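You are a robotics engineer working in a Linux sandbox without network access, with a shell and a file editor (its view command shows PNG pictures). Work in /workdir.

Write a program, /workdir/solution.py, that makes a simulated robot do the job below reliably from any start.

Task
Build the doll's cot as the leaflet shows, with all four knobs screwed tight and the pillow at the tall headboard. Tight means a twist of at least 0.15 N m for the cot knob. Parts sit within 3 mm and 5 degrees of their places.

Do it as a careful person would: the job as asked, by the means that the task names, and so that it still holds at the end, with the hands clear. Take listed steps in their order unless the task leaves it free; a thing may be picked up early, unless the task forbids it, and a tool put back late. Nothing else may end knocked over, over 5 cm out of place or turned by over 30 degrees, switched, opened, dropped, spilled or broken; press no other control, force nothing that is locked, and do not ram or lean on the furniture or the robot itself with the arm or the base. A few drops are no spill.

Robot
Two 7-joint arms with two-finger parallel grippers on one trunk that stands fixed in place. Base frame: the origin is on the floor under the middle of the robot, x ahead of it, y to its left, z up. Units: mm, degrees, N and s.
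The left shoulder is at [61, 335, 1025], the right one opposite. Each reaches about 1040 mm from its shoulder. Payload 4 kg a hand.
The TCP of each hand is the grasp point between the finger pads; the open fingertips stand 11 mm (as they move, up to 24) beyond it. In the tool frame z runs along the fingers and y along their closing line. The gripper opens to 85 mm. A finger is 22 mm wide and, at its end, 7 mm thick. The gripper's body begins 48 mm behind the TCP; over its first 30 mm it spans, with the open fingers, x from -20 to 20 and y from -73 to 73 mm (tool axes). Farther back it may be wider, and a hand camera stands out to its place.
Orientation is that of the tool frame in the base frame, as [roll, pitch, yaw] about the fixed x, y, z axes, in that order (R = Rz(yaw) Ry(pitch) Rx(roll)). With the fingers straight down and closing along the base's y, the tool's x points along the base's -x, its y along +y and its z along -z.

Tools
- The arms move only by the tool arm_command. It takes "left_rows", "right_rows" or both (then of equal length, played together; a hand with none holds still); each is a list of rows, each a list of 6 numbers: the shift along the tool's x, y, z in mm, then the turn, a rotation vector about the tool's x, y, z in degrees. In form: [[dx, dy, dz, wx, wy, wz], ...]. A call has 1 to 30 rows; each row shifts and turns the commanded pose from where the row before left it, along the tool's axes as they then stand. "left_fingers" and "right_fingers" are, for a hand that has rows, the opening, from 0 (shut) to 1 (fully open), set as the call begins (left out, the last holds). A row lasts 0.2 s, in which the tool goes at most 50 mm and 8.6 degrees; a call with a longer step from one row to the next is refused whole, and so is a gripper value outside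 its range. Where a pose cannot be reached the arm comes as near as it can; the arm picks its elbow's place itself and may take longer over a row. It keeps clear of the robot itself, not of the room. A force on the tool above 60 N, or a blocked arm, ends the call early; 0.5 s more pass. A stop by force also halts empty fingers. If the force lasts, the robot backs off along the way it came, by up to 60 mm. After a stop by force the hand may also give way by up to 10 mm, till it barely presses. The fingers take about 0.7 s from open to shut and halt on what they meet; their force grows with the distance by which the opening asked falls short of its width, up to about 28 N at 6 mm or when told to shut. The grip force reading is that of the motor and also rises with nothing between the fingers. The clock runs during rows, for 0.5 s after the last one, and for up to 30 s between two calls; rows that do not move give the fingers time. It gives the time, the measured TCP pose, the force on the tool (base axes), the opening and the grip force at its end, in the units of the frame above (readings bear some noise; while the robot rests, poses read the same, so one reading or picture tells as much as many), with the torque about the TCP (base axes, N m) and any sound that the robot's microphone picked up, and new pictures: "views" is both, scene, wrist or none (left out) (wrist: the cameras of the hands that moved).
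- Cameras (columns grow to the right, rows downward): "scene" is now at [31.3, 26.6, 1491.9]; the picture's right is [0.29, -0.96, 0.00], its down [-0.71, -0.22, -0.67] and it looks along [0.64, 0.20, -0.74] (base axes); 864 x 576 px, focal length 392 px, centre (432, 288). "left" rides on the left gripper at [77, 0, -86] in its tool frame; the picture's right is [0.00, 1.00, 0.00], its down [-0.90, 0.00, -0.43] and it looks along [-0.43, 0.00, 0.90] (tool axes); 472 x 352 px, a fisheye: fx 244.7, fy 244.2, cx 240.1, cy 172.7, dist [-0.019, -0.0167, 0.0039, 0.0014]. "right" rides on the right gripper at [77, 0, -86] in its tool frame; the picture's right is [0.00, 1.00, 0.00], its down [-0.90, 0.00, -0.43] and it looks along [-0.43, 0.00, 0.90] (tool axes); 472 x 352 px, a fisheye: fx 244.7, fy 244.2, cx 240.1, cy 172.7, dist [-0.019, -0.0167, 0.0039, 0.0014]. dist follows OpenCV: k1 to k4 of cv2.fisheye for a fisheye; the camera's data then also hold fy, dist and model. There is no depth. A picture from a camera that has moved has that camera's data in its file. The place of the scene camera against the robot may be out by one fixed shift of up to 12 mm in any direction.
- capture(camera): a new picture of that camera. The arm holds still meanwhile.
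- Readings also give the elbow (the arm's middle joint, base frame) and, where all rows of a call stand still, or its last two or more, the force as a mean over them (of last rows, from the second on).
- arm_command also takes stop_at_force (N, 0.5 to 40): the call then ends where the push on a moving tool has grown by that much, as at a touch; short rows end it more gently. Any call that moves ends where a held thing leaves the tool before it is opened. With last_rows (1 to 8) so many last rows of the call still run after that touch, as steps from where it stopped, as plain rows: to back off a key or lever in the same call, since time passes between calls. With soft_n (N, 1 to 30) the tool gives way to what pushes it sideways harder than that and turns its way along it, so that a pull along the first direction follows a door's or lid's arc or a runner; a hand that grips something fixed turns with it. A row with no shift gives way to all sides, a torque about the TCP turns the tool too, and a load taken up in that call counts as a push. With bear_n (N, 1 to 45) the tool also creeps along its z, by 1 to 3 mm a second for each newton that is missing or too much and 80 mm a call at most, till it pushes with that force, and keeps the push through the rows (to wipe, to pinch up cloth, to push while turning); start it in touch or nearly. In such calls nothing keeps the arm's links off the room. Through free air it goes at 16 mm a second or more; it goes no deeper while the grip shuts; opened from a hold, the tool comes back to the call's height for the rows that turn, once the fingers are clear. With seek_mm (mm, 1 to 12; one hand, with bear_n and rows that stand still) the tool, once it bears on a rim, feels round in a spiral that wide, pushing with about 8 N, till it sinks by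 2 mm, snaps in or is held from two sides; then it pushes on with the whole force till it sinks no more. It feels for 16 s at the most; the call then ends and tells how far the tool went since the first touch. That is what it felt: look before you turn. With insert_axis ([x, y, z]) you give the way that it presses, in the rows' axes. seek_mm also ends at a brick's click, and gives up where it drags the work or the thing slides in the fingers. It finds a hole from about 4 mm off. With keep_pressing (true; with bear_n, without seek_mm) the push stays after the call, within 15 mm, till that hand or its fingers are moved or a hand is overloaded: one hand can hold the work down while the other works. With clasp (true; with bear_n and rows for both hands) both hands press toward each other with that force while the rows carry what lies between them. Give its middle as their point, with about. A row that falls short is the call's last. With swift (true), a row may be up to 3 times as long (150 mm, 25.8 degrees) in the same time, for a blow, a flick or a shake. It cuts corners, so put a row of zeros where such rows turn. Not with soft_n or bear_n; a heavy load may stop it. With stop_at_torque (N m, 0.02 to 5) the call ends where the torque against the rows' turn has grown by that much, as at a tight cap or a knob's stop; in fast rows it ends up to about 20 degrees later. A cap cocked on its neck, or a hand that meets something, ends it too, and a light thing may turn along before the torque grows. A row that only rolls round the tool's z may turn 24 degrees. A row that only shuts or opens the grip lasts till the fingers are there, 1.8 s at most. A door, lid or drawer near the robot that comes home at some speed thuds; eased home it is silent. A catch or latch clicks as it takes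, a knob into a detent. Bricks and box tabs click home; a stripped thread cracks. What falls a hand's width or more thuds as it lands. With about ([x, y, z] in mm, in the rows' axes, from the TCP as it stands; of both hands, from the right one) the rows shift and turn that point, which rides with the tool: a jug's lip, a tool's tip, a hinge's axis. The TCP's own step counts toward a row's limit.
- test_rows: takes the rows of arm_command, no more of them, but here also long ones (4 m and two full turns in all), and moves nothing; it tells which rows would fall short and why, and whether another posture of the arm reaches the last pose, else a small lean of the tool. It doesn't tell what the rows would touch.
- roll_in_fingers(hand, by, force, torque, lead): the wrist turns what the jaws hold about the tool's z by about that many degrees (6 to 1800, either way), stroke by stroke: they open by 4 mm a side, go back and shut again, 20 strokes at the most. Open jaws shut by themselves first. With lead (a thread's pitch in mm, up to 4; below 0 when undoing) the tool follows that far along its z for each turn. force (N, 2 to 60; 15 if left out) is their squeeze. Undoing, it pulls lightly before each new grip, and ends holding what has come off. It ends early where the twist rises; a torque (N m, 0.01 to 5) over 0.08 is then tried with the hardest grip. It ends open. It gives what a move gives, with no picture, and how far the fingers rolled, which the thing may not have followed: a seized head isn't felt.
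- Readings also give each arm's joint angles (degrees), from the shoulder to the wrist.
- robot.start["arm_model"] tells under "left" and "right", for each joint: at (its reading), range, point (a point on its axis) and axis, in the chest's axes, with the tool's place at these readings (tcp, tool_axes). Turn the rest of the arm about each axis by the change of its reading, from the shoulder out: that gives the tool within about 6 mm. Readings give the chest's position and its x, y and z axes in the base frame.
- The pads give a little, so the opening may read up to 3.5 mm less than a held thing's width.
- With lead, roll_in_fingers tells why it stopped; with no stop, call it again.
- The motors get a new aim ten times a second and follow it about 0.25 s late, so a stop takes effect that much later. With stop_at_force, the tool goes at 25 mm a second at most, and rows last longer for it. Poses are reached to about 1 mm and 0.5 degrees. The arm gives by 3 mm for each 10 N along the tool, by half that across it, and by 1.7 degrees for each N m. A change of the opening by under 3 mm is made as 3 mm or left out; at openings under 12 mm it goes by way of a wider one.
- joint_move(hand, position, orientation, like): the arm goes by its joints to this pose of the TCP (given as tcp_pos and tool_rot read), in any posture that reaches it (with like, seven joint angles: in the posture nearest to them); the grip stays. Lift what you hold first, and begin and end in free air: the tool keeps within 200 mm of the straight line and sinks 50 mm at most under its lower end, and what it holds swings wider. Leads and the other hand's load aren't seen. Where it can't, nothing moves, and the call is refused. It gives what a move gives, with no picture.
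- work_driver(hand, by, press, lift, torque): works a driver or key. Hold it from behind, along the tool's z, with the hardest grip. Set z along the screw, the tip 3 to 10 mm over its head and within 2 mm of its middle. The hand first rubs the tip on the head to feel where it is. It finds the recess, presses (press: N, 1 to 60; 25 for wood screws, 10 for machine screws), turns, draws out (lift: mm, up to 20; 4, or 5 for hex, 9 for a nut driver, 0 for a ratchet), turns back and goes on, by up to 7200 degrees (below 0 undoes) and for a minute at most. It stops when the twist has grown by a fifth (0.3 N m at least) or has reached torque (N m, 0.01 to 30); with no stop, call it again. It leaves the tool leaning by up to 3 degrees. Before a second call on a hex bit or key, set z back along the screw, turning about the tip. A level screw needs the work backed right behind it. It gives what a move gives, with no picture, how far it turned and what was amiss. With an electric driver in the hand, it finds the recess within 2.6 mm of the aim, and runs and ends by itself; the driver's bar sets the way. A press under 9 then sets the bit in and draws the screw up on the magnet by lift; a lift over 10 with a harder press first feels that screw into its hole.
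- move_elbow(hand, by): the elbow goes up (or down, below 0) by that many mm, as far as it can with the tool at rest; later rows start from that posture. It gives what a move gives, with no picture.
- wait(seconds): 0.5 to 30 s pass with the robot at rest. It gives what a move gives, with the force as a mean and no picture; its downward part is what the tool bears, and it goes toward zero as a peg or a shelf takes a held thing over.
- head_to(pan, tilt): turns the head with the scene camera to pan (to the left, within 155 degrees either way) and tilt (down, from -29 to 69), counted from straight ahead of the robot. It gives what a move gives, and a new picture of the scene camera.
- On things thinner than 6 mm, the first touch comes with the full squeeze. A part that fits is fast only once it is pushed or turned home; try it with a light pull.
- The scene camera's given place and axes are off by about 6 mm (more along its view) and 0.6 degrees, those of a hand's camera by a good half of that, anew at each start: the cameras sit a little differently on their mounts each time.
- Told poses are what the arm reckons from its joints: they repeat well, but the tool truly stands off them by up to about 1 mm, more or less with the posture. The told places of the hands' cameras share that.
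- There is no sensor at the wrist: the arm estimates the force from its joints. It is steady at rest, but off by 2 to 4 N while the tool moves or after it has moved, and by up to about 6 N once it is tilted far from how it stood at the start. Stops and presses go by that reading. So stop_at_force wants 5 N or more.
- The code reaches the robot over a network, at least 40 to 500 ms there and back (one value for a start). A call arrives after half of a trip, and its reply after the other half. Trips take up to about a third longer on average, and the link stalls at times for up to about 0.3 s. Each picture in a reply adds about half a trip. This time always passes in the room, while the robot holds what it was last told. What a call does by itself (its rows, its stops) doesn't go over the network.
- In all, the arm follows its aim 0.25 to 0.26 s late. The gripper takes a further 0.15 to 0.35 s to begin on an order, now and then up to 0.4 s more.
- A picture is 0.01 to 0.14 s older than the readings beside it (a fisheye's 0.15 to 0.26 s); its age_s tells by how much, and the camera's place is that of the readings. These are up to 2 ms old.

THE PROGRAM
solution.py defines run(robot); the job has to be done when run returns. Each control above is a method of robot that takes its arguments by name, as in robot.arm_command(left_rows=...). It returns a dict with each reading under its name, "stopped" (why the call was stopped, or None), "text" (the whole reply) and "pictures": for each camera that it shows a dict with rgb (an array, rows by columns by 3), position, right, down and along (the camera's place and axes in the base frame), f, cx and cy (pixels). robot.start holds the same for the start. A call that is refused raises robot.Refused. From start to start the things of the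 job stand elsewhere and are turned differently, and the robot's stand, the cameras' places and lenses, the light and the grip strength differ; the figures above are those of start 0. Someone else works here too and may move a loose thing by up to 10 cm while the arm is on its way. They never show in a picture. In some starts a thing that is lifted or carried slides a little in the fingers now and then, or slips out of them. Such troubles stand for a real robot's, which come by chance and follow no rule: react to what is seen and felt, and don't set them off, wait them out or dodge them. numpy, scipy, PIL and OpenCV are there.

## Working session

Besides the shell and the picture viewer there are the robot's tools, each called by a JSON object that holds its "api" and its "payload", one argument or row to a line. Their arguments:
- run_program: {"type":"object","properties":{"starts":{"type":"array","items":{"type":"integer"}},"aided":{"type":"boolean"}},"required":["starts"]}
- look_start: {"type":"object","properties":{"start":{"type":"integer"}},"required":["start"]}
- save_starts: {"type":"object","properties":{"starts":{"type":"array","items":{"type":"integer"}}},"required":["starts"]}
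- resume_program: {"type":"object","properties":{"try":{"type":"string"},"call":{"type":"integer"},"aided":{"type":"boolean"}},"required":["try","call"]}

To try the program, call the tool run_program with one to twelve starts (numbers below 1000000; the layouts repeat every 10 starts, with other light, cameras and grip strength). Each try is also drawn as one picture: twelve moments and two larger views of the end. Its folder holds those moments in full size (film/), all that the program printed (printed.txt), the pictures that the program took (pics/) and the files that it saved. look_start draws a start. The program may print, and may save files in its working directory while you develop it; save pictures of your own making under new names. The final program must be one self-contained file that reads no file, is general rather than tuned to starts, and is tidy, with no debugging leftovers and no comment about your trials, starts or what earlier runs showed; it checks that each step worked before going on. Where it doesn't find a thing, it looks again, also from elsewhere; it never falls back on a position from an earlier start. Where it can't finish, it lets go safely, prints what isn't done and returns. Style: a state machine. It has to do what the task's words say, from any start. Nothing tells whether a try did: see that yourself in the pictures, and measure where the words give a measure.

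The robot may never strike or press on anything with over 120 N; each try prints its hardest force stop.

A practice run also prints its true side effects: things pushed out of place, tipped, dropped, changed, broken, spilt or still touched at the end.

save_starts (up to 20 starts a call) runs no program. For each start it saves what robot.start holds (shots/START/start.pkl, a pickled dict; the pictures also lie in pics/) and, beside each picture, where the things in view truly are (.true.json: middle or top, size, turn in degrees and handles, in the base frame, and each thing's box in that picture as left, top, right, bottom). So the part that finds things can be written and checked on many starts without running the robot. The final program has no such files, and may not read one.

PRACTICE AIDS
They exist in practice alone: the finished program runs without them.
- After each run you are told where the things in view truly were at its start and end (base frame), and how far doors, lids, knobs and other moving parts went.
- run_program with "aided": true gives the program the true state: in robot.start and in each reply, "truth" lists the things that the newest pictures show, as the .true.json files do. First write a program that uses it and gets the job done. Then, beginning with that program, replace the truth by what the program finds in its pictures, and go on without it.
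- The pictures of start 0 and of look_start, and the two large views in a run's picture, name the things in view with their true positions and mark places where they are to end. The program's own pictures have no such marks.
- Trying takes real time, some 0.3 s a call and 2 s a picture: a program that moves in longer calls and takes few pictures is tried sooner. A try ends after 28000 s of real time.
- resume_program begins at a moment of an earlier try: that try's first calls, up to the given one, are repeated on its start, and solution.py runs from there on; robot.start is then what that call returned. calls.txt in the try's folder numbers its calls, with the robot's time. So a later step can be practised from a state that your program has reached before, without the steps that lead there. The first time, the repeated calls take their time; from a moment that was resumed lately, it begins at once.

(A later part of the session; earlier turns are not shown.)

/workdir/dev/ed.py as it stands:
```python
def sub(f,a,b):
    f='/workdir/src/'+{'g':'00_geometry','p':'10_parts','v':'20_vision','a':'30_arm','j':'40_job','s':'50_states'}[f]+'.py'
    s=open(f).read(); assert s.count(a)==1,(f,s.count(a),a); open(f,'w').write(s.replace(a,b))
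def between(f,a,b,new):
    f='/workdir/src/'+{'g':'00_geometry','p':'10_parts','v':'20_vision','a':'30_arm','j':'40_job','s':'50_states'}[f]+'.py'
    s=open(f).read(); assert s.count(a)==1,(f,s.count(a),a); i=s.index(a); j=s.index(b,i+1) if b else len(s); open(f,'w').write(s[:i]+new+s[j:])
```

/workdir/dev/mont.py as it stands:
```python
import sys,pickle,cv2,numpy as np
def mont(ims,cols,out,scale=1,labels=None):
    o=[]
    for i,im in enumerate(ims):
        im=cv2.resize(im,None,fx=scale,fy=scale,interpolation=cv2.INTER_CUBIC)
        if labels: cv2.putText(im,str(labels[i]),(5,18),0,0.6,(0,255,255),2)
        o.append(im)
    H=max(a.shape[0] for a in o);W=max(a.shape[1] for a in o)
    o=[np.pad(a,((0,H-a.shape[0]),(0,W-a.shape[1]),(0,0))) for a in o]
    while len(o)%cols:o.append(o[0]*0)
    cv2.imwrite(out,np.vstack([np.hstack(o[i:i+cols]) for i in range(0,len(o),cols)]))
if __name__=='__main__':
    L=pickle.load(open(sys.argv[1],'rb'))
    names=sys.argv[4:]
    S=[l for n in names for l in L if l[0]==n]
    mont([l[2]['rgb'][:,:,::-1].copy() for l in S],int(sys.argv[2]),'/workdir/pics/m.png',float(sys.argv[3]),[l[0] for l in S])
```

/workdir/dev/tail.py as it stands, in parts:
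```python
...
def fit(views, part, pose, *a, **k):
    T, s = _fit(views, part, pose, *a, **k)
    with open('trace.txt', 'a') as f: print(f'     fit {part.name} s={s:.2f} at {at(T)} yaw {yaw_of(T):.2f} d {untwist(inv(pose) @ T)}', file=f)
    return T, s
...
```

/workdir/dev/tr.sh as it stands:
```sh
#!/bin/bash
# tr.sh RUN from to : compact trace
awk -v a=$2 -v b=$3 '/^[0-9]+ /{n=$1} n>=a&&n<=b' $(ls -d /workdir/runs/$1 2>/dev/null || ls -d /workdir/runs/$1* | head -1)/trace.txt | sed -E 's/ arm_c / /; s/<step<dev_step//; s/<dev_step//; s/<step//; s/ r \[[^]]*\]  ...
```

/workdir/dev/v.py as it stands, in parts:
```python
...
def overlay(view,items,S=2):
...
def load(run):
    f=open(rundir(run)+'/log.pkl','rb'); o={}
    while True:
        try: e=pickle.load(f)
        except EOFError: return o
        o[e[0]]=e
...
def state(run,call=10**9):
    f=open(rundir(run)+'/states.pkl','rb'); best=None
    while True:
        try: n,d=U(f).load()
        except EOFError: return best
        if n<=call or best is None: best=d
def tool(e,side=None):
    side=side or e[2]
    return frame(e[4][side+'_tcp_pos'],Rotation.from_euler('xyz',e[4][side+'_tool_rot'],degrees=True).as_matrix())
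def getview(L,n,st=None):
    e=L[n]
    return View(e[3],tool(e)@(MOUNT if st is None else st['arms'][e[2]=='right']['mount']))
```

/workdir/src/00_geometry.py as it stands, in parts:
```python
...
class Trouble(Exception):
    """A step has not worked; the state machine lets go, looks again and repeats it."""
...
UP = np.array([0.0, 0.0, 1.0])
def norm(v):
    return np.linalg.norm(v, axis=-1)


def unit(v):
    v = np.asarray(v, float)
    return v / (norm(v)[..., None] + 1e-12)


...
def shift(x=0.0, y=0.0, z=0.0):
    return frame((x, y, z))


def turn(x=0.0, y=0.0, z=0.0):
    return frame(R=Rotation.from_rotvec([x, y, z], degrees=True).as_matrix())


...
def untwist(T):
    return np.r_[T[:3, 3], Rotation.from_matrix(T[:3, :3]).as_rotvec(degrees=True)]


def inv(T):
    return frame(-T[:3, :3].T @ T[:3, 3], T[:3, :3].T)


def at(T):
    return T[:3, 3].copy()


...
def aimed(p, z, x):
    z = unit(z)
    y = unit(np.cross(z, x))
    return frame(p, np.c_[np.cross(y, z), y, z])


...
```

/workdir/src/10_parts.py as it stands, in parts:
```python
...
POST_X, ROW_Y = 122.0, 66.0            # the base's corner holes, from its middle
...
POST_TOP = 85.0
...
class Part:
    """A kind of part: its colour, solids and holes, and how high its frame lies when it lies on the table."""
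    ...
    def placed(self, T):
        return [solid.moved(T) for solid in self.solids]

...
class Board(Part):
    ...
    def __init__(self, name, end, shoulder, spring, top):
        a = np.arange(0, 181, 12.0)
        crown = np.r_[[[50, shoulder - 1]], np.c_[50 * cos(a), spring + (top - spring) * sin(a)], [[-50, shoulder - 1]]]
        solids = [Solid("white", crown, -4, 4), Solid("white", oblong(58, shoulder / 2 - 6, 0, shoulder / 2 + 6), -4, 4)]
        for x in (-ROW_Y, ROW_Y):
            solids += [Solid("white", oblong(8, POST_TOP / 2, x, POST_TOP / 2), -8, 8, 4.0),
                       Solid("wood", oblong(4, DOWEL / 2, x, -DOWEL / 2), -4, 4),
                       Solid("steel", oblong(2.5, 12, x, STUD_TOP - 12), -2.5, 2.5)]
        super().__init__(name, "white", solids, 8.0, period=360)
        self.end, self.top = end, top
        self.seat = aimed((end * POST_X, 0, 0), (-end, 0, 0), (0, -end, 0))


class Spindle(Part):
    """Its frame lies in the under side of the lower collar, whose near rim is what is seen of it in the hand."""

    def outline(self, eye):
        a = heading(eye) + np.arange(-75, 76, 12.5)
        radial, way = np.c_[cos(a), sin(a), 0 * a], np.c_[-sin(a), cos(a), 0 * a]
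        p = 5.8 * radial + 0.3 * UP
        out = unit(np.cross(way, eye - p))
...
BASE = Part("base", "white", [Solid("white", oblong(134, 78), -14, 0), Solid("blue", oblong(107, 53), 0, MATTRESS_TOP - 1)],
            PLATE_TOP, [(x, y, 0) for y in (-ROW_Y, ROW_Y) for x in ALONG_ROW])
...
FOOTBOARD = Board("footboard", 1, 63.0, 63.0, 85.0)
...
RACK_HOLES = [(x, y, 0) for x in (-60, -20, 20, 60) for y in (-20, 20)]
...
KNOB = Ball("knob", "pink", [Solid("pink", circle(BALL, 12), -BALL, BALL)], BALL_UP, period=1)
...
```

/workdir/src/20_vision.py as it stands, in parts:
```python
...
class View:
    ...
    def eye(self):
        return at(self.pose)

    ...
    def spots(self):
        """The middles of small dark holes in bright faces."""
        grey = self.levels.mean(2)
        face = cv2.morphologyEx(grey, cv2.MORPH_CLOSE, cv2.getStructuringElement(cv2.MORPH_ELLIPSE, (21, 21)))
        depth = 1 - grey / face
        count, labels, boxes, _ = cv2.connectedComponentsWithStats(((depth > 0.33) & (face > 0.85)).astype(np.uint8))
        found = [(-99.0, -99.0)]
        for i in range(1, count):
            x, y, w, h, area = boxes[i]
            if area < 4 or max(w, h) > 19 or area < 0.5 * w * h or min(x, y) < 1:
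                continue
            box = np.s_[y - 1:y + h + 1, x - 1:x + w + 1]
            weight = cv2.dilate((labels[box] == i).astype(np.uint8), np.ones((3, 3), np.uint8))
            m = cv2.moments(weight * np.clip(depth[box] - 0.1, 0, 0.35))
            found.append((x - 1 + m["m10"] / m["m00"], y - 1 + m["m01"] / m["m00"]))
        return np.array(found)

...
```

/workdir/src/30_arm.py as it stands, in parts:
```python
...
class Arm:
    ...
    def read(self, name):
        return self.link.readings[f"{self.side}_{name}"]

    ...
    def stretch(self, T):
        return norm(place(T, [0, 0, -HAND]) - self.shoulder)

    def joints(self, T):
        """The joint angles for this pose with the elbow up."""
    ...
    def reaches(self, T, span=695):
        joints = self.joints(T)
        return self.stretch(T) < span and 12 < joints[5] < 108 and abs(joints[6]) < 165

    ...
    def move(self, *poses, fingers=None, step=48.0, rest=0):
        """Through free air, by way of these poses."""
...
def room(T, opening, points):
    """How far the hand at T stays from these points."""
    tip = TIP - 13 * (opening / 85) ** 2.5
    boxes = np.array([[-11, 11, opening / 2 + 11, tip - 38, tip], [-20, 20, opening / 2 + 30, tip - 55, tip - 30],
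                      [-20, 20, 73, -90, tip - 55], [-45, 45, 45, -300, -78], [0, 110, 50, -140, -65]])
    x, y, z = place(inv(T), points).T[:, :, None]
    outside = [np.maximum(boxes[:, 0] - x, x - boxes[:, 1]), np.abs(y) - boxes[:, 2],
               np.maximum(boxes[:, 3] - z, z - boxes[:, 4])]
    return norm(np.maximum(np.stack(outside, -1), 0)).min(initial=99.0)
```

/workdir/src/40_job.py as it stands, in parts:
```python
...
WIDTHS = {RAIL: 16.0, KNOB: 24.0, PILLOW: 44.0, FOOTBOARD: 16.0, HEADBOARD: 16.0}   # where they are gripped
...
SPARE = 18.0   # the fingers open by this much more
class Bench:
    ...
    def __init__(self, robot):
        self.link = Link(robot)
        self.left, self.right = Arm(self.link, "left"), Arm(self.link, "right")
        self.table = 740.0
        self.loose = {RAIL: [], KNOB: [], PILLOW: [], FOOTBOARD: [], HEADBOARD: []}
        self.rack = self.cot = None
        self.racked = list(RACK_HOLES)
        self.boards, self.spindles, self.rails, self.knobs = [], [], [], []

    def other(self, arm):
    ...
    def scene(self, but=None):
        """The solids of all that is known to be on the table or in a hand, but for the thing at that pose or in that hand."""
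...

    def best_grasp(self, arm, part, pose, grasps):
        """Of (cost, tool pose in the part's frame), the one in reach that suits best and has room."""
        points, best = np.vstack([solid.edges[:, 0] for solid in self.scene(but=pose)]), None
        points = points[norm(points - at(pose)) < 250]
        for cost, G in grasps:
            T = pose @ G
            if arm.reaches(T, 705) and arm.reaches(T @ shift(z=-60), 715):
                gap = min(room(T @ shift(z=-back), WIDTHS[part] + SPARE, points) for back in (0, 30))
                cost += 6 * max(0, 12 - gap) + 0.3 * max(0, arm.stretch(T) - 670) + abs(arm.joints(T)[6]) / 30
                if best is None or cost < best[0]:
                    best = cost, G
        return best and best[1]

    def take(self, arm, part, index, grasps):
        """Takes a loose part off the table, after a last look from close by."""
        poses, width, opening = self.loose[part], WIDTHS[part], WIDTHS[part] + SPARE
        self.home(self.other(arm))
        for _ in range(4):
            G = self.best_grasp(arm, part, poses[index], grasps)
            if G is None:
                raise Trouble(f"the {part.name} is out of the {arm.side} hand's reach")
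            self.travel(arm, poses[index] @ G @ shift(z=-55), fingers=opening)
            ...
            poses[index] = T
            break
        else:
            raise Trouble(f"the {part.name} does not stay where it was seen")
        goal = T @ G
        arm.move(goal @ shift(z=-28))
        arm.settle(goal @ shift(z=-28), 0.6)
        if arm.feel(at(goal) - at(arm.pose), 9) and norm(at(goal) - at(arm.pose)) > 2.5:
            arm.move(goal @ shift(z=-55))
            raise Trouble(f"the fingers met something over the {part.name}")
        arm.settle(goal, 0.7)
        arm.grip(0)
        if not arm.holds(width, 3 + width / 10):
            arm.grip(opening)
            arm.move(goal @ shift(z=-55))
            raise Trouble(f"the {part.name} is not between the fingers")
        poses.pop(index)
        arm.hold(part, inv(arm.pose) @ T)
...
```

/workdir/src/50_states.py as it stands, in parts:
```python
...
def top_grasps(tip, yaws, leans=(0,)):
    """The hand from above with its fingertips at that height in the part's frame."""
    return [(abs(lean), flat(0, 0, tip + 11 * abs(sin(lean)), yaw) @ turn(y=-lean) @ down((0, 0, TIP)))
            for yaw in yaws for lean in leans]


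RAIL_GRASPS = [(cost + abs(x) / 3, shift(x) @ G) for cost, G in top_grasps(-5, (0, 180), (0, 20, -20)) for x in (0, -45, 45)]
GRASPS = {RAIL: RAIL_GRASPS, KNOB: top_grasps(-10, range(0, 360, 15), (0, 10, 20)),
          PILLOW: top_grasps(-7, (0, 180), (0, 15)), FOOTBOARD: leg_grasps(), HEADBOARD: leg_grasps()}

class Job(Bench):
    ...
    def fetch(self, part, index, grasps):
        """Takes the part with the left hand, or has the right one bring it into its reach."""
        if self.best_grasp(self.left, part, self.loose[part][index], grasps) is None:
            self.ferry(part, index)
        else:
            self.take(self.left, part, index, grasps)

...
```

View /workdir/runs/035_start35/film.png

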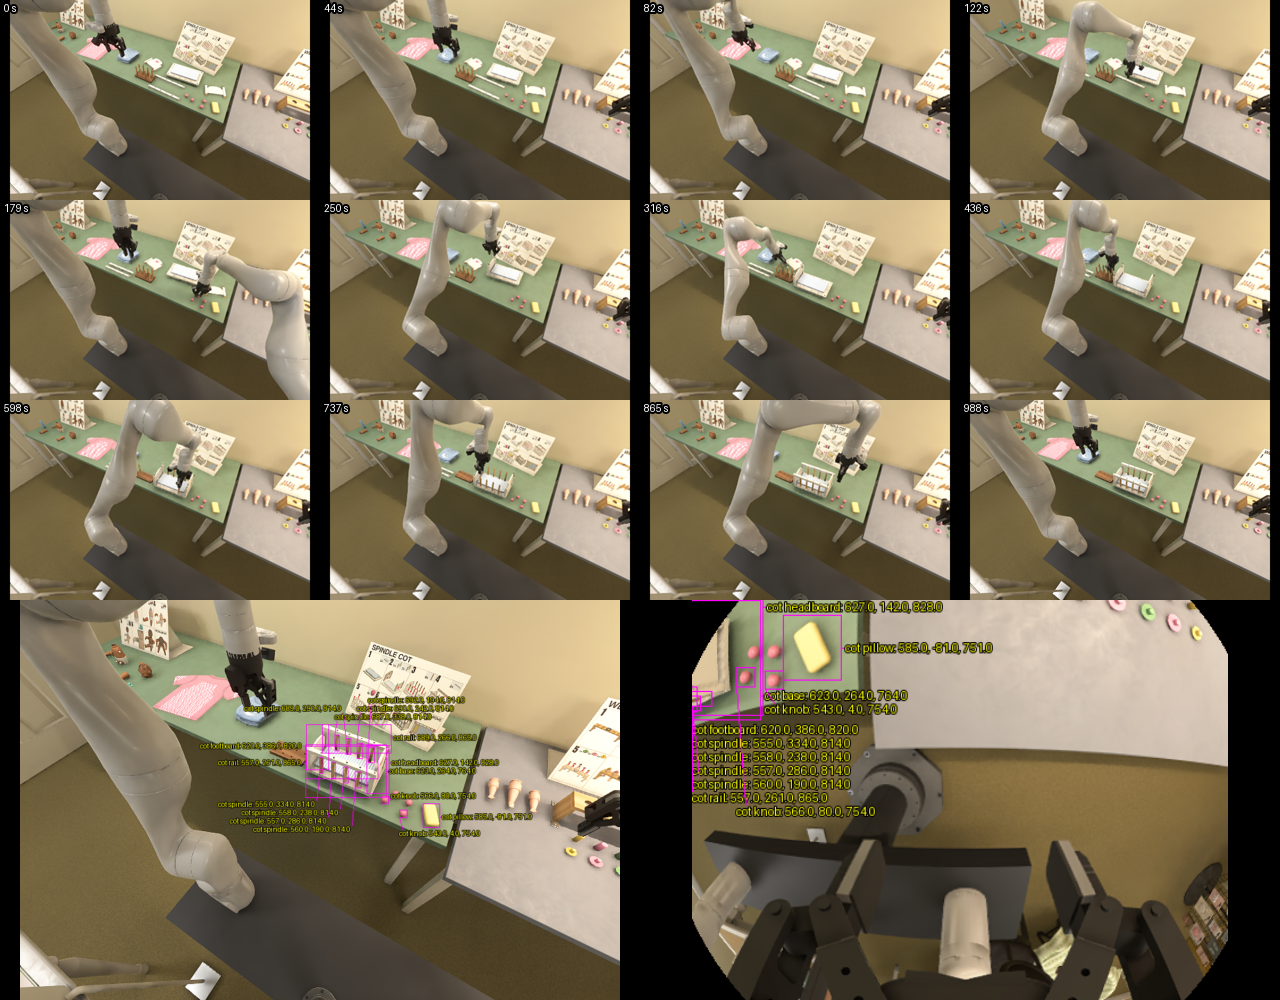

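```bash
cd /workdir; dev/tr.sh 035_start36 96 135 230 | grep -v "^[0-9]* [0-9.]* l move<settle" | sed -E 's/ (rail|pill|knob|head)\([^ ]*//g'; dev/tr.sh 035_start36 136 240 200 | grep "##\|truth" | sed -E 's/ (rail|pill|knob|head)\([^ ]*//g'
```

```text
96 206.3 r slide<feel<take<fetch_board {'stop_at_force': 9} p [774.9, -93.4, 768.0] F [-1.1, 1.3, 0.8] op 34.0 0.0 j [15, 61, -7, 65, 12, 30, -8]  
97 207.8 r grip<take<fetch_board {'fingers': 0.0} p [775.0, -93.4, 768.2] F [-1.0, 1.3, 1.0] op 16.0 27.4 j [15, 61, -7, 65, 12, 30, -8]  
98 208.9 r move<take<fetch_board  p [774.9, -93.4, 798.3] F [-1.3, 2.5, -2.7] op 16.0 26.7 j [15, 58, -8, 64, 11, 33, -8]  
  ## == hand_over
99 213.0 r move<travel<hand_over  p [705.7, -81.1, 878.8] F [-0.1, 2.2, 0.9] op 16.0 26.3 j [-24, 83, -66, 56, 0, 58, 94]  
100 213.9 r view<hand_over {'views': 'wrist'} p [705.3, -81.1, 878.3] F [0.5, 1.8, 0.9] op 16.0 26.8 j [-24, 83, -66, 56, 0, 58, 94]  
     truth base(779,288,764)@2.0/0 foot(639,-25,900)@89.0/49
     fit footboard s=0.88 at [639.33 -60.49 869.19] yaw 0.04 d [ 0.    0.2  -0.3  -0.49  0.   -0.  ]
  ## footboard in hand [ 0.    0.2  -0.3  -0.49  0.   -0.  ] 0.88
101 217.2 l move<hand_over {'fingers': 0.47058823529411764} p [617.9, 26.6, 945.2] F [-1.5, 3.6, 2.3] op 40.0 0.0 j [-7, 40, -26, 99, -66, 28, 39]  
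103 221.8 l slide<feel<hand_over {'stop_at_force': 9} p [635.7, -12.8, 910.9] F [-0.9, 4.0, 1.0] op 40.0 0.0 j [-3, 46, -28, 95, -68, 23, 41]  
104 223.3 l grip<hand_over {'fingers': 0.0} p [635.5, -12.8, 910.6] F [-1.0, 4.1, 1.0] op 7.9 26.8 j [-3, 46, -28, 95, -68, 23, 41]  
105 224.8 r grip<let_go<hand_over {'fingers': 0.4235294117647059} p [705.4, -81.1, 878.4] F [-0.8, 2.4, 0.7] op 36.0 0.1 j [-24, 83, -66, 56, 0, 58, 94]  
106 227.3 r move<hand_over  p [639.6, -135.3, 990.6] F [-2.0, -1.0, -0.2] op 36.0 0.0 j [-16, 50, -51, 62, 11, 72, 68]  
107 228.2 r view<hand_over {'views': 'wrist'} p [639.6, -135.5, 990.4] F [-1.9, -1.3, -0.2] op 36.0 0.0 j [-16, 50, -51, 62, 11, 72, 69]  
     truth base(779,288,764)@2.0/0 foot(639,-25,900)@89.0/50
     fit footboard s=0.87 at [638.58 -60.53 870.18] yaw -0.15 d [-0.31  0.37  0.   -0.   -0.   -0.02]
  ## footboard in hand [-0.31  0.37  0.   -0.   -0.   -0.02] 0.87
108 232.7 r joint swing<home<hand_over  p [439.9, -329.7, 1080.4] F [-0.5, -0.4, -1.7] op 36.0 0.0 j [-1, 9, -1, 90, 0, 81, 0]  
109 233.8 l move<hand_over  p [634.7, -12.8, 981.3] F [-0.2, 3.3, 0.1] op 7.9 26.6 j [1, 38, -21, 92, -60, 31, 26]  
  ## == set_board
110 238.4 l move<travel<hover<plug<set_board  p [657.1, 289.2, 865.4] F [-3.6, 2.5, 1.7] op 7.9 26.5 j [32, 57, 46, 64, -20, 72, -88]  
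111 239.3 l view<hover<plug<set_board {'views': 'wrist'} p [656.9, 289.2, 865.9] F [-3.7, 2.3, 1.6] op 7.9 26.8 j [32, 57, 46, 64, -20, 72, -88]  
     truth base(779,288,764)@2.0/0 foot(656,293,849)@-178.0/0
     fit cot s=0.72 at [778.79 287.72 772.52] yaw -178.06 d [0.77 0.41 0.   0.   0.   0.11]
112 242.8 l slide<feel<plug<set_board {'stop_at_force': 7} p [657.6, 289.5, 848.2] F [-3.2, 1.6, 2.2] op 7.9 26.7 j [32, 58, 45, 65, -20, 70, -88] stopped in row 13 (left hand): the force on the tool changed by as much as was aske
  ## footboard slid 1.1
113 243.7 l view<plug<set_board {'views': 'wrist'} p [657.6, 289.5, 848.2] F [-3.1, 1.6, 2.2] op 7.9 27.1 j [32, 58, 45, 65, -20, 70, -88]  
     truth base(779,288,764)@2.0/0 foot(657,293,832)@-178.0/0
     fit footboard s=0.85 at [657.61 286.51 784.52] yaw 92.13 d [-5.57  0.   -0.    0.   -0.   -0.  ]
  ## footboard in hand [-5.57  0.   -0.    0.   -0.   -0.  ] 0.85
     fit cot s=0.72 at [778.75 288.04 772.52] yaw -178.11 d [ 0.03 -0.32  0.    0.    0.   -0.05]
114 245.2 l move<plug<set_board  p [656.6, 287.0, 851.1] F [-1.3, 3.0, 0.1] op 7.9 26.5 j [32, 58, 45, 65, -20, 70, -88]  
120 252.9 l slide<feel<plug<set_board {'stop_at_force': 8} p [657.3, 286.9, 848.4] F [-2.2, 3.2, 0.6] op 7.9 26.7 j [32, 58, 45, 65, -20, 70, -88] stopped in row 7 (left hand): the force on the tool changed by as much as was asked
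  ## high [ 0.6  0.  12.2] [-2.2, 3.2, 0.6]
121 254.0 l move<plug<set_board  p [657.0, 286.1, 863.3] F [-2.3, 2.9, -1.2] op 7.9 26.9 j [33, 57, 46, 64, -20, 72, -88]  
122 255.1 l move<travel<hover<plug<set_board  p [656.2, 295.7, 867.8] F [-2.3, 2.8, -1.1] op 7.9 27.1 j [32, 56, 45, 64, -19, 72, -87]  
123 256.0 l view<hover<plug<set_board {'views': 'wrist'} p [656.3, 295.7, 867.8] F [-2.3, 2.8, -1.0] op 7.9 26.2 j [32, 56, 45, 64, -19, 72, -87]  
     truth base(779,288,764)@2.0/0 foot(656,300,852)@-178.0/0
     fit cot s=0.70 at [778.5  287.98 772.52] yaw -178.10 d [0.25 0.05 0.   0.   0.   0.  ]
126 261.7 l slide<feel<plug<set_board {'stop_at_force': 7} p [656.3, 295.2, 848.0] F [-4.3, 2.6, 1.5] op 7.9 26.9 j [32, 57, 45, 66, -20, 69, -88] stopped in row 12 (left hand): the force on the tool changed by as much as was aske
  ## footboard slid -0.2
127 262.6 l view<plug<set_board {'views': 'wrist'} p [656.3, 295.2, 848.0] F [-4.3, 2.6, 1.4] op 7.9 26.9 j [32, 57, 45, 66, -20, 69, -88]  
     truth base(779,288,764)@2.0/0 foot(656,299,832)@-178.0/0
     fit footboard s=0.73 at [656.63 292.17 784.52] yaw 92.14 d [-0.16  0.   -0.   -0.    0.    0.  ]
  ## footboard in hand [-0.16  0.   -0.   -0.    0.    0.  ] 0.73
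     fit cot s=0.68 at [778.64 288.23 772.52] yaw -177.96 d [-0.14 -0.24  0.    0.    0.    0.14]
128 264.1 l move<plug<set_board  p [656.7, 285.5, 851.3] F [-3.8, 3.7, 0.2] op 7.9 26.4 j [32, 58, 45, 64, -20, 71, -88]  
134 271.8 l slide<feel<plug<set_board {'stop_at_force': 8} p [657.3, 286.8, 848.3] F [-3.3, 2.2, 0.7] op 7.9 26.6 j [32, 58, 45, 64, -20, 71, -88] stopped in row 7 (left hand): the force on the tool changed by as much as was asked
  ## high [ 0.7 -0.1 12.3] [-3.3, 2.2, 0.7]
135 273.0 l move<plug<set_board  p [656.8, 287.6, 863.0] F [-2.8, 1.3, -0.4] op 7.9 26.6 j [32, 57, 45, 64, -19, 72, -88]  
     truth base(779,288,764)@2.0/0 foot(656,298,851)@-178.0/0
  ## footboard slid -0.3
     truth base(779,288,764)@2.0/0 foot(657,300,831)@-178.0/1
  ## footboard in hand [-0.29  0.    0.   -0.    0.   -0.  ] 0.75
  ## high [ 0.5  0.3 12.5] [-2.6, 2.2, 1.5]
     truth base(779,288,764)@2.0/0 foot(656,299,851)@-178.0/0
  ## footboard slid 0.2
     truth base(779,288,764)@2.0/0 foot(656,299,831)@-178.0/0
  ## footboard in hand [-0.78  0.    0.   -0.   -0.   -0.  ] 0.69
  ## high [ 0.9  0.4 12.2] [-1.0, 1.8, -0.3]
     truth base(779,288,764)@2.0/0 foot(656,299,851)@-178.0/0
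  ## footboard slid -0.2
     truth base(779,288,764)@2.0/0 foot(656,300,831)@-178.0/1
  ## footboard in hand [-0.02  0.    0.   -0.   -0.   -0.  ] 0.57
  ## high [-0.1 -0.6 12.6] [-3.1, 2.2, 1.8]
     truth base(779,288,764)@2.0/0 foot(657,299,852)@-178.0/1
  ## footboard slid -0.3
     truth base(779,288,764)@2.0/0 foot(656,300,831)@-178.0/1
  ## footboard in hand [ 0.01  0.    0.   -0.   -0.    0.  ] 0.52
  ## high [ 1.  -0.4 12.7] [-1.9, 2.6, 1.0]
  ## TROUBLE set_board the footboard does not go into its place
  ## == recover
  ## == set_board
     truth base(779,288,764)@2.0/0 foot(656,300,851)@-178.0/0
  ## footboard slid -0.0
     truth base(779,288,764)@2.0/0 foot(655,300,832)@-178.0/0
  ## footboard in hand [-3.84  0.   -0.   -0.    0.    0.  ] 0.43
  ## high [ 0.7 -0.9 12.7] [-2.1, 2.2, -0.2]
     truth base(779,288,764)@2.0/0 foot(655,304,851)@-178.0/0
  ## footboard slid -6.5
     truth base(779,287,764)@2.0/0 foot(656,304,826)@-178.0/5
  ## footboard in hand [ 1.04 -0.    0.    0.   -0.   -0.  ] 0.34
  ## high [ 0.7  1.6 11.9] [-2.6, 3.4, 2.2]
     truth base(780,283,764)@5.0/0 foot(656,302,846)@-178.0/5
     truth base(780,283,764)@5.0/0 foot(656,294,846)@-176.0/5
  ## footboard slid 11.0
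     truth base(780,283,764)@5.0/0 foot(657,293,837)@-175.0/4
  ## footboard in hand [13.01 -0.   -0.   -0.    0.    0.  ] 0.88
  ## high [ 0.1 -0.6 10.6] [-4.6, 2.1, 0.2]
     truth base(780,283,764)@5.0/0 foot(657,280,856)@-175.0/3
  ## footboard slid -1.6
     truth base(780,283,764)@5.0/0 foot(657,280,835)@-175.0/3
  ## footboard in hand [-3.96  0.    0.    0.   -0.    0.  ] 0.71
  ## high [ 0.2 -0.5 -0.5] [-2.2, -0.1, 0.8]
  ## == press_board
     truth base(780,283,764)@5.0/0 foot(659,274,820)@-175.0/0
```

```bash
cd /workdir; cat > dev/t40.py <<'EOF'
exec(open('/workdir/dev/v.py').read())
ims=[];lab=[]
for run,n in (('035_start36',113),('035_start33',None),('035_start31',None)):
    L=load(run)
    if n is None: n=[k for k,e in L.items() if e[1].startswith('view<plug<set_board')][0]
    st=state(run,n); v=getview(L,n,st); T=tool(L[n])@st['arms'][0]['held']
    print(run,n,at(T),[ (t['name'],t['centre']) for t in L[n][5] if 'foot' in t['name']])
    T[2,3]=784.5
    for x in (-8,-6,-4,-2,0,2,4,6):
        P,s=fit([v],FOOTBOARD,T@shift(x),(0,)); P2,s2=fit([v],FOOTBOARD,T@shift(x),(0,),cue='light');P3,s3=fit([v],FOOTBOARD,T@shift(x),(0,),reaches=(2,2))
        print(x,untwist(inv(T)@P)[0].round(2),round(s,2),'light',untwist(inv(T)@P2)[0].round(2),round(s2,2),'near',untwist(inv(T)@P3)[0].round(2),round(s3,2))
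    ims.append(overlay(v,[(FOOTBOARD,T)],2)); lab.append(run)
mont(ims[:2],1,'/workdir/pics/m.png',1.0,lab[:2])
EOF
python dev/t40.py
```

```text
035_start36 113 [657.4  292.07 785.57] [('cot footboard', [657.0, 293.0, 832.0])]
-8 -9.53 0.18 light -12.4 0.41 near -8.89 0.22
-6 -9.85 0.18 light -11.55 0.39 near -6.84 0.24
-4 -9.07 0.21 light 0.37 0.41 near -5.74 0.26
-2 -7.98 0.23 light 0.37 0.41 near -4.19 0.31
0 -6.54 0.26 light 0.41 0.4 near -0.79 0.3
2 -5.28 0.3 light 0.36 0.41 near 0.27 0.33
4 -4.18 0.31 light 0.36 0.41 near 0.87 0.34
6 -3.15 0.3 light 0.36 0.41 near 1.91 0.33
035_start33 108 [657.75 242.78 784.87] [('cot footboard', [658.0, 243.0, 832.0])]
-8 -15.09 0.21 light -15.08 0.53 near -11.06 0.29
-6 -14.49 0.22 light -15.04 0.57 near -9.34 0.31
-4 -12.38 0.28 light -12.44 0.47 near -6.98 0.29
-2 -0.71 0.34 light -1.06 0.43 near -0.58 0.35
0 0.26 0.38 light -0.21 0.41 near 0.26 0.38
2 0.26 0.38 light -0.67 0.42 near 0.27 0.38
4 0.26 0.38 light -0.07 0.43 near 0.29 0.39
6 0.26 0.38 light -0.08 0.43 near 0.37 0.4
035_start31 89 [827.76 385.18 784.03] [('cot footboard', [828.0, 384.0, 832.0])]
-8 -2.78 0.21 light -0.06 0.62 near -5.96 0.2
-6 -0.59 0.27 light 0.82 0.62 near -4.04 0.18
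-4 0.71 0.26 light 0.92 0.63 near -2.02 0.23
-2 0.78 0.29 light 1.0 0.64 near -0.27 0.28
0 0.78 0.29 light 1.01 0.64 near 0.77 0.29
2 0.78 0.29 light 1.01 0.64 near 0.71 0.29
4 0.78 0.29 light 1.01 0.64 near 0.71 0.29
6 0.79 0.29 light 1.01 0.64 near 0.9 0.28
```

View /workdir/pics/m.png

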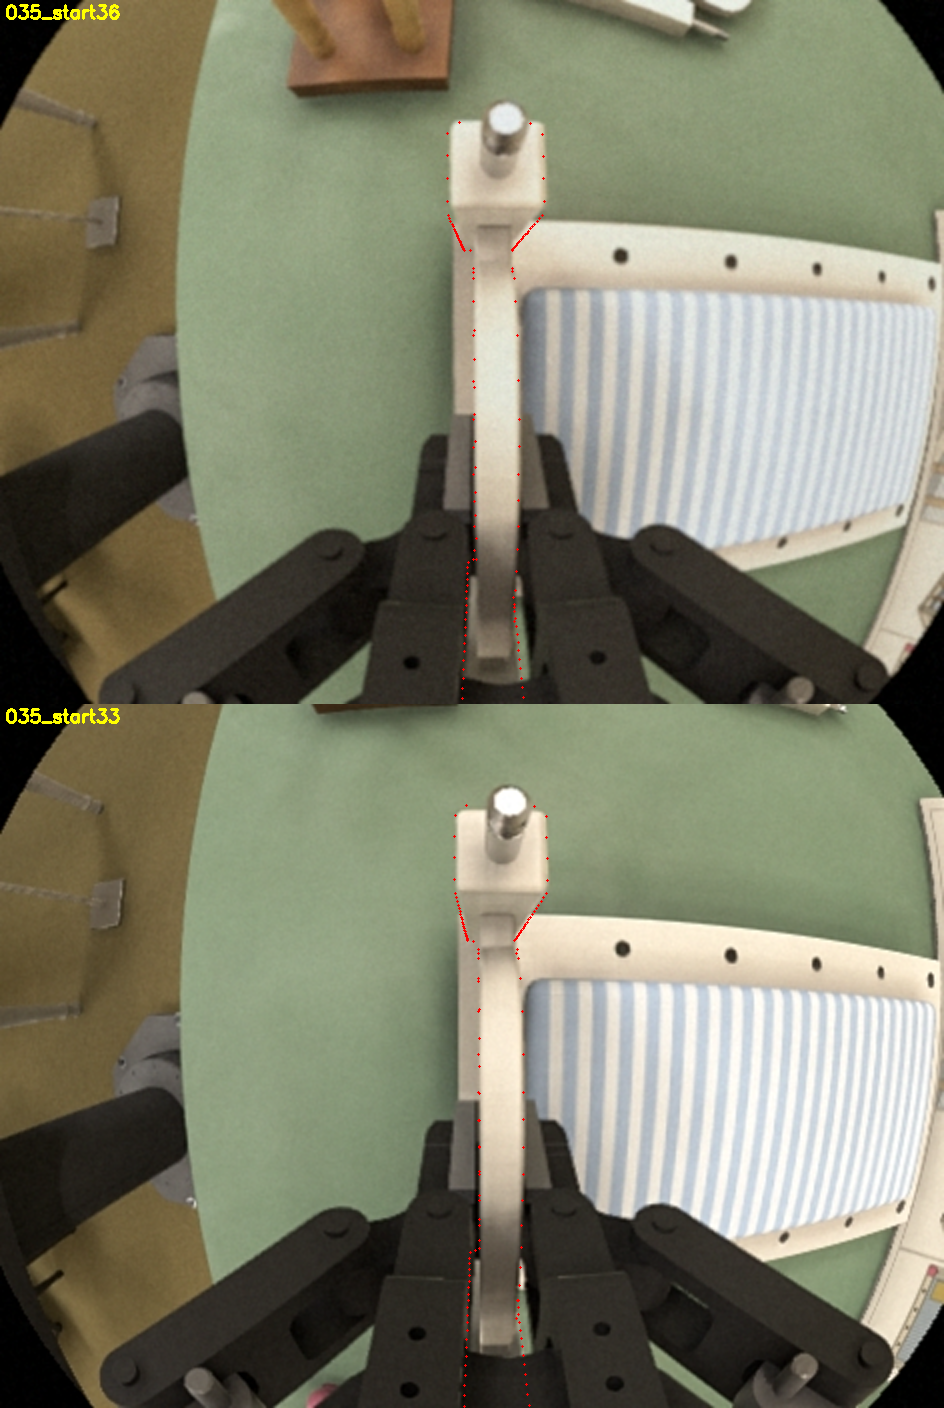

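```bash
cd /workdir/dev; cat > /tmp/ed4.py <<'EOF'
exec(open('ed.py').read())
between('v',"        found = [(-99.0, -99.0)]","        return np.array(found)","""        found = [(-99.0, -99.0)]
        for i in range(1, count):
            x, y, w, h, area = boxes[i]
            if area < 4 or max(w, h) > 19 or area < 0.5 * w * h or min(x, y) < 1:
                continue
            box = np.s_[y - 1:y + h + 1, x - 1:x + w + 1]
            weight = cv2.dilate((labels[box] == i).astype(np.uint8), np.ones((3, 3), np.uint8)) * np.clip(depth[box] - 0.1, 0, 0.35)
            found.append((np.indices(weight.shape)[::-1] * weight).sum((1, 2)) / weight.sum() + [x - 1, y - 1])
""")
sub('p','''        self.seat = aimed((end * POST_X, 0, 0), (-end, 0, 0), (0, -end, 0))
''','''        self.seat = aimed((end * POST_X, 0, 0), (-end, 0, 0), (0, -end, 0))

    def outline(self, eye):
        """Seen edge on, only the outer edge of the near post's top tells where the board is."""
        if abs(eye[2]) > 20:
            return super().outline(eye)
        z, side = np.r_[-6.2:-4.2:8j, 4.2:6.2:8j], np.sign(eye[0])
        p, way = np.c_[0 * z + side * (ROW_Y + 7.6), 0 * z + POST_TOP - 0.4, z], np.tile(UP, (len(z), 1))
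        return p, way / 4, unit(np.cross(eye - p, way)) * side
''')
sub('a',"[-45, 45, 45, -300, -78]","[-60, 60, 60, -300, -78]")
between('j',"    def best_grasp(self","    def take(self",'''    def best_grasp(self, arm, part, pose, grasps, least=-99.0):
        """Of (cost, tool pose in the part's frame), the one in reach that suits best and has at least that much room."""
        points, best = np.vstack([solid.edges[:, 0] for solid in self.scene(but=pose)]), None
        points = points[norm(points - at(pose)) < 250]
        for cost, G in grasps:
            T = pose @ G
            if arm.reaches(T, 705) and arm.reaches(T @ shift(z=-60), 715):
                gap = min(12, *(room(T @ shift(z=-back), WIDTHS[part] + SPARE, points) for back in (0, 30)))
                gap -= 10 * sum(norm(untwist(inv(B) @ T)) < 35 for B in self.blocked)
                cost += -6 * gap + 0.3 * max(0, arm.stretch(T) - 670) + abs(arm.joints(T)[6]) / 30
                if gap >= least and (best is None or cost < best[0]):
                    best = cost, G
        return best and best[1]

''')
sub('j','''            arm.move(goal @ shift(z=-55))
            raise Trouble(f"the fingers met something over''','''            self.blocked.append(goal)
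            arm.move(goal @ shift(z=-55))
            raise Trouble(f"the fingers met something over''')
sub('j',"""        self.racked = list(RACK_HOLES)
""","""        self.racked = list(RACK_HOLES)
        self.blocked = []   # poses that a hand could not get to
""")
sub('s',"if self.best_grasp(self.left, part, self.loose[part][index], grasps) is None:","if self.best_grasp(self.left, part, self.loose[part][index], grasps, 3) is None:")
sub('s','''"""Takes the part with the left hand, or has the right one bring it into its reach."""''','''"""Takes the part with the left hand, or first brings it to where that hand has reach and room."""''')
sub('s',"KNOB: top_grasps(-10, range(0, 360, 15), (0, 10, 20)),","KNOB: top_grasps(-10, range(0, 360, 15), (0, 15, -15, -28)),")
sub('s',"PILLOW: top_grasps(-7, (0, 180), (0, 15))","PILLOW: top_grasps(-7, (0, 180), (0, 15, -15))")
EOF
python /tmp/ed4.py; cd ..; cat > dev/t41.py <<'EOF'
exec(open('/workdir/dev/v.py').read())
for d in sorted(glob.glob('/workdir/runs/0[23][45]_start*')):
    run=d.split('/')[-1]
    if run.startswith('025') or run.startswith('034'): continue
    L=load(run)
    ns=[k for k,e in L.items() if e[1].startswith('view<plug<set_board') and e[2]=='left']
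    if not ns: continue
    n=ns[0]; st=state(run,n)
    if st['arms'][0]['load'] is not FOOTBOARD: continue
    v=getview(L,n,st); T=tool(L[n])@st['arms'][0]['held']; dz=784.5-T[2,3]; T[2,3]=784.5
    around=Part('c','white',BASE.solids,0).placed(st['cot'])
    print(run,n,round(dz,1),[(float(untwist(inv(T)@P)[0].round(2)),round(float(s),2)) for x in (-6,-3,0,3,6) for P,s in [fit([v],FOOTBOARD,T@shift(x),(0,),around)]])
EOF
python dev/t41.py
```

```text
024_start1 83 0.6 [(-1.05, 1.0), (-1.05, 1.0), (-1.05, 1.0), (-1.05, 1.0), (-1.05, 1.0)]
024_start20 78 -0.0 [(0.1, 1.0), (0.1, 1.0), (0.1, 1.0), (0.1, 1.0), (0.1, 1.0)]
024_start22 130 0.2 [(-0.14, 0.81), (-0.13, 0.81), (-0.13, 0.81), (-0.13, 0.81), (-0.13, 0.81)]
024_start23 100 0.6 [(1.36, 0.75), (1.36, 0.75), (1.36, 0.75), (1.36, 0.75), (1.36, 0.75)]
024_start26 121 -0.3 [(-0.63, 0.94), (-0.63, 0.94), (-0.63, 0.94), (-0.63, 0.94), (-0.63, 0.94)]
024_start27 96 0.9 [(0.07, 1.0), (0.07, 1.0), (0.07, 1.0), (0.07, 1.0), (0.07, 1.0)]
024_start29 91 0.0 [(0.44, 0.94), (0.44, 0.94), (0.44, 0.94), (0.44, 0.94), (0.44, 0.94)]
024_start3 124 0.6 [(0.61, 0.94), (0.61, 0.94), (0.61, 0.94), (0.61, 0.94), (0.61, 0.94)]
035_start30 86 0.7 [(-0.2, 0.88), (-0.2, 0.88), (-0.2, 0.88), (-0.2, 0.88), (-0.2, 0.88)]
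035_start31 89 0.5 [(-6.0, 0.0), (-3.0, 0.0), (0.0, 0.0), (6.11, 0.0), (6.1, 0.0)]
035_start32 92 1.9 [(0.79, 0.81), (0.79, 0.81), (0.79, 0.81), (0.79, 0.81), (0.79, 0.81)]
035_start33 108 -0.4 [(-0.32, 0.56), (-0.32, 0.56), (-0.32, 0.56), (-0.32, 0.56), (-0.32, 0.56)]
035_start34 92 1.3 [(1.04, 0.88), (1.04, 0.88), (1.04, 0.88), (1.04, 0.88), (1.04, 0.88)]
035_start35 104 0.6 [(-0.1, 0.5), (-0.1, 0.5), (-0.1, 0.5), (-0.1, 0.5), (-0.1, 0.5)]
035_start36 113 -1.1 [(0.88, 0.56), (0.88, 0.56), (0.88, 0.56), (0.88, 0.56), (0.88, 0.56)]
035_start37 105 0.8 [(-0.06, 0.94), (-0.06, 0.94), (-0.06, 0.94), (-0.06, 0.94), (-0.06, 0.94)]
035_start39 92 0.3 [(-0.62, 0.81), (-0.62, 0.81), (-0.62, 0.81), (-0.62, 0.81), (-0.62, 0.81)]
```

```bash
cd /workdir; for s in 30 31 32 33 34 35 36 37 38 39; do echo -n "$s: "; grep "## .* slid" runs/035_start$s/trace.txt | awk '{printf "%s%s ", substr($2,1,1), $4}'; echo; grep "## .* in hand" runs/035_start$s/trace.txt | sed 's/[][]//g' | awk '{m=0; for(i=5;i<=10;i++) if ($i*$i>m) m=$i*$i; if (m>2.5||$11<0.5) printf "    %s\n",$0}'; done; grep -h "## pillow\|## knob high" runs/035_start3[1247]/trace.txt | cut -c1-70 | head -50; grep -c "find<take\|find_cot<check" runs/035_*/trace.txt
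```

```text
30: f0.3 h0.9 s-0.5 s0.3 s0.1 s0.0 s0.2 s-0.5 
31: f-0.4 h-0.2 s0.1 s0.3 s0.3 s-0.4 s-0.2 s0.6 s-0.5 s-0.9 r-0.4 r1.7 r2.5 r-0.7 k0.0 k0.2 k0.1 k-0.0 
      ## footboard in hand  0.73 -0.    0.    0.   -0.   -0.   0.4
      ## spindle in hand 3.17 0.32 0.   0.   0.   0.   1.0
      ## spindle in hand 3.01 0.23 0.   0.   0.   0.   1.0
      ## knob in hand 0. 0. 0. 0. 0. 0. 0.0
      ## knob in hand 0. 0. 0. 0. 0. 0. 0.0
32: f-1.5 h-0.8 s0.5 s-0.7 s-0.1 s-0.3 s0.2 s0.4 s-0.8 s-0.5 r-0.4 r-0.2 k0.2 k-0.0 k-0.1 k-0.2 
      ## spindle in hand  1.87  0.28 -0.    0.    0.    0.   1.0
      ## spindle in hand  4.06  0.45 -0.    0.    0.    0.   1.0
      ## knob in hand 0. 0. 0. 0. 0. 0. 0.0
      ## knob in hand 0. 0. 0. 0. 0. 0. 0.0
33: f0.5 h1.3 s-1.0 s0.4 s0.3 s0.0 s0.2 s-0.3 
34: f-1.6 h-1.1 s0.6 s0.1 s0.0 s0.3 s-0.4 s-0.3 s-0.1 s-0.6 r-0.6 r-0.6 k-0.1 k-0.1 k-0.3 k0.1 
      ## footboard in hand  1.9 -0.   0.  -0.  -0.  -0.  0.57
      ## spindle in hand 3.43 0.45 0.   0.   0.   0.   1.0
      ## knob in hand 0. 0. 0. 0. 0. 0. 0.0
35: f-0.7 h-0.0 h0.3 s-0.4 s0.2 s-0.2 s0.6 s-0.9 s0.2 s0.7 s-0.1 r-0.6 r-0.6 
      ## spindle in hand 2.2  0.47 0.   0.   0.   0.   1.0
      ## spindle in hand 2.56 0.42 0.   0.   0.   0.   1.0
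36: f1.1 f-0.2 f-0.3 f0.2 f-0.2 f-0.3 f-0.0 f-6.5 f11.0 f-1.6 h0.1 s-0.5 s-0.8 s-0.2 s-0.0 s0.2 s0.1 s-1.1 s0.2 r-0.6 r-0.3 k-0.0 k0.2 k-0.1 k-0.0 
      ## footboard in hand -5.57  0.   -0.    0.   -0.   -0.   0.85
      ## footboard in hand -3.84  0.   -0.   -0.    0.    0.   0.43
      ## footboard in hand  1.04 -0.    0.    0.   -0.   -0.   0.34
      ## footboard in hand 13.01 -0.   -0.   -0.    0.    0.   0.88
      ## footboard in hand -3.96  0.    0.    0.   -0.    0.   0.71
      ## spindle in hand 2.09 0.58 0.   0.   0.   0.   1.0
      ## knob in hand 0. 0. 0. 0. 0. 0. 0.0
      ## knob in hand 0. 0. 0. 0. 0. 0. 0.0
37: f-0.2 h0.6 h0.0 s-0.2 s0.2 s0.0 s0.1 s0.4 s0.4 s0.1 s0.6 r-0.6 r1.5 k-0.6 k-0.1 k-0.1 k-0.4 
      ## spindle in hand 3.12 0.39 0.   0.   0.   0.   1.0
      ## knob in hand 0. 0. 0. 0. 0. 0. 0.0
38: 
39: f-0.3 h-0.3 s-0.0 s-0.4 s0.3 s0.3 s0.2 s0.1 s-0.3 s0.4 r-0.2 r-0.7 k0.0 k0.0 k-0.0 k0.1 
      ## spindle in hand 2.75 0.24 0.   0.   0.   0.   1.0
      ## spindle in hand 1.81 0.43 0.   0.   0.   0.   1.0
      ## knob in hand 0. 0. 0. 0. 0. 0. 0.0
      ## knob in hand 0. 0. 0. 0. 0. 0. 0.0
  ## knob high -1.0
  ## knob high -1.0
  ## knob high -1.1
  ## knob high -0.9
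  ## pillow [ 0.47 -0.08  0.  ] 44.0 36.2
  ## pillow at -27.4 -0.3 0.3 1.0 None
  ## pillow at -46.4 -0.3 -0.1 1.0 62.2
  ## pillow at -68.1 -0.1 -0.3 1.0 58.9
  ## pillow at -76.1 -0.0 0.0 1.0 58.7
  ## pillow at -82.4 -0.1 0.1 1.0 58.8
  ## knob high -0.9
  ## knob high -1.1
  ## knob high -1.0
  ## knob high -0.8
  ## pillow [-0.31 -0.2   0.2 ] 43.9 21.2
  ## pillow at -27.4 0.7 -0.3 1.0 None
  ## pillow at -53.7 -0.4 1.6 1.0 59.2
  ## pillow at -75.2 1.0 -0.8 1.0 58.7
  ## pillow at -81.9 0.4 0.2 1.0 58.9
  ## knob high -1.0
  ## knob high -0.7
  ## knob high -0.8
  ## knob high -0.5
  ## pillow [-0.65 -0.14  0.2 ] 44.2 34.1
  ## pillow at -27.8 0.6 -0.1 1.0 None
  ## pillow at -53.6 -0.3 1.4 1.0 59.0
  ## pillow at -75.3 0.6 -0.4 1.0 59.1
  ## pillow at -82.4 0.7 0.2 1.0 59.2
  ## knob high -0.9
  ## knob high -1.0
  ## knob high -1.1
  ## knob high -1.2
  ## pillow [-0.23 -0.42  0.1 ] 44.1 27.7
  ## pillow at -27.8 -0.2 0.2 1.0 None
  ## pillow at -54.2 0.1 0.1 1.0 59.4
  ## pillow at -76.2 -0.5 1.2 1.0 59.4
  ## pillow at -81.6 -0.2 0.6 1.0 59.2
runs/035_start30/trace.txt:0
runs/035_start31/trace.txt:2
runs/035_start32/trace.txt:0
runs/035_start33/trace.txt:0
runs/035_start34/trace.txt:0
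runs/035_start35/trace.txt:0
runs/035_start36/trace.txt:2
runs/035_start37/trace.txt:2
runs/035_start38/trace.txt:0
runs/035_start39/trace.txt:2
```

```bash
cd /workdir; ls -l --time-style=full-iso runs/035_start3*/film.png runs/035_start30/trace.txt runs/034_start26/film.png | awk '{print $6,$7,$9}'; cat > dev/t42.py <<'EOF'
exec(open('/workdir/dev/v.py').read())
run='035_start31'; L=load(run)
ns=[k for k,e in L.items() if e[1].startswith('view<plug<set_knob')]
ims=[]
for n in ns:
    st=state(run,n); v=getview(L,n,st); h=st['arms'][0]['held']; T=tool(L[n])@shift(*at(h))@turn(x=180)
    print(n,fit([v],KNOB,T,(0,))[1]); ims.append(overlay(v,[(KNOB,T)],2)[150:600,200:750])
mont(ims,2,'/workdir/pics/m.png',1.0,[str(n) for n in ns])
EOF
python dev/t42.py
```

```text
1970-01-01 00:00:00.000000000 runs/034_start26/film.png
1970-01-01 00:00:00.000000000 runs/035_start30/film.png
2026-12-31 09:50:04.521758103 runs/035_start30/trace.txt
1970-01-01 00:00:00.000000000 runs/035_start31/film.png
1970-01-01 00:00:00.000000000 runs/035_start32/film.png
1970-01-01 00:00:00.000000000 runs/035_start33/film.png
1970-01-01 00:00:00.000000000 runs/035_start34/film.png
1970-01-01 00:00:00.000000000 runs/035_start35/film.png
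1970-01-01 00:00:00.000000000 runs/035_start36/film.png
1970-01-01 00:00:00.000000000 runs/035_start37/film.png
1970-01-01 00:00:00.000000000 runs/035_start38/film.png
1970-01-01 00:00:00.000000000 runs/035_start39/film.png
452 0.0
571 0.9285714285714286
691 0.0
810 1.0
```

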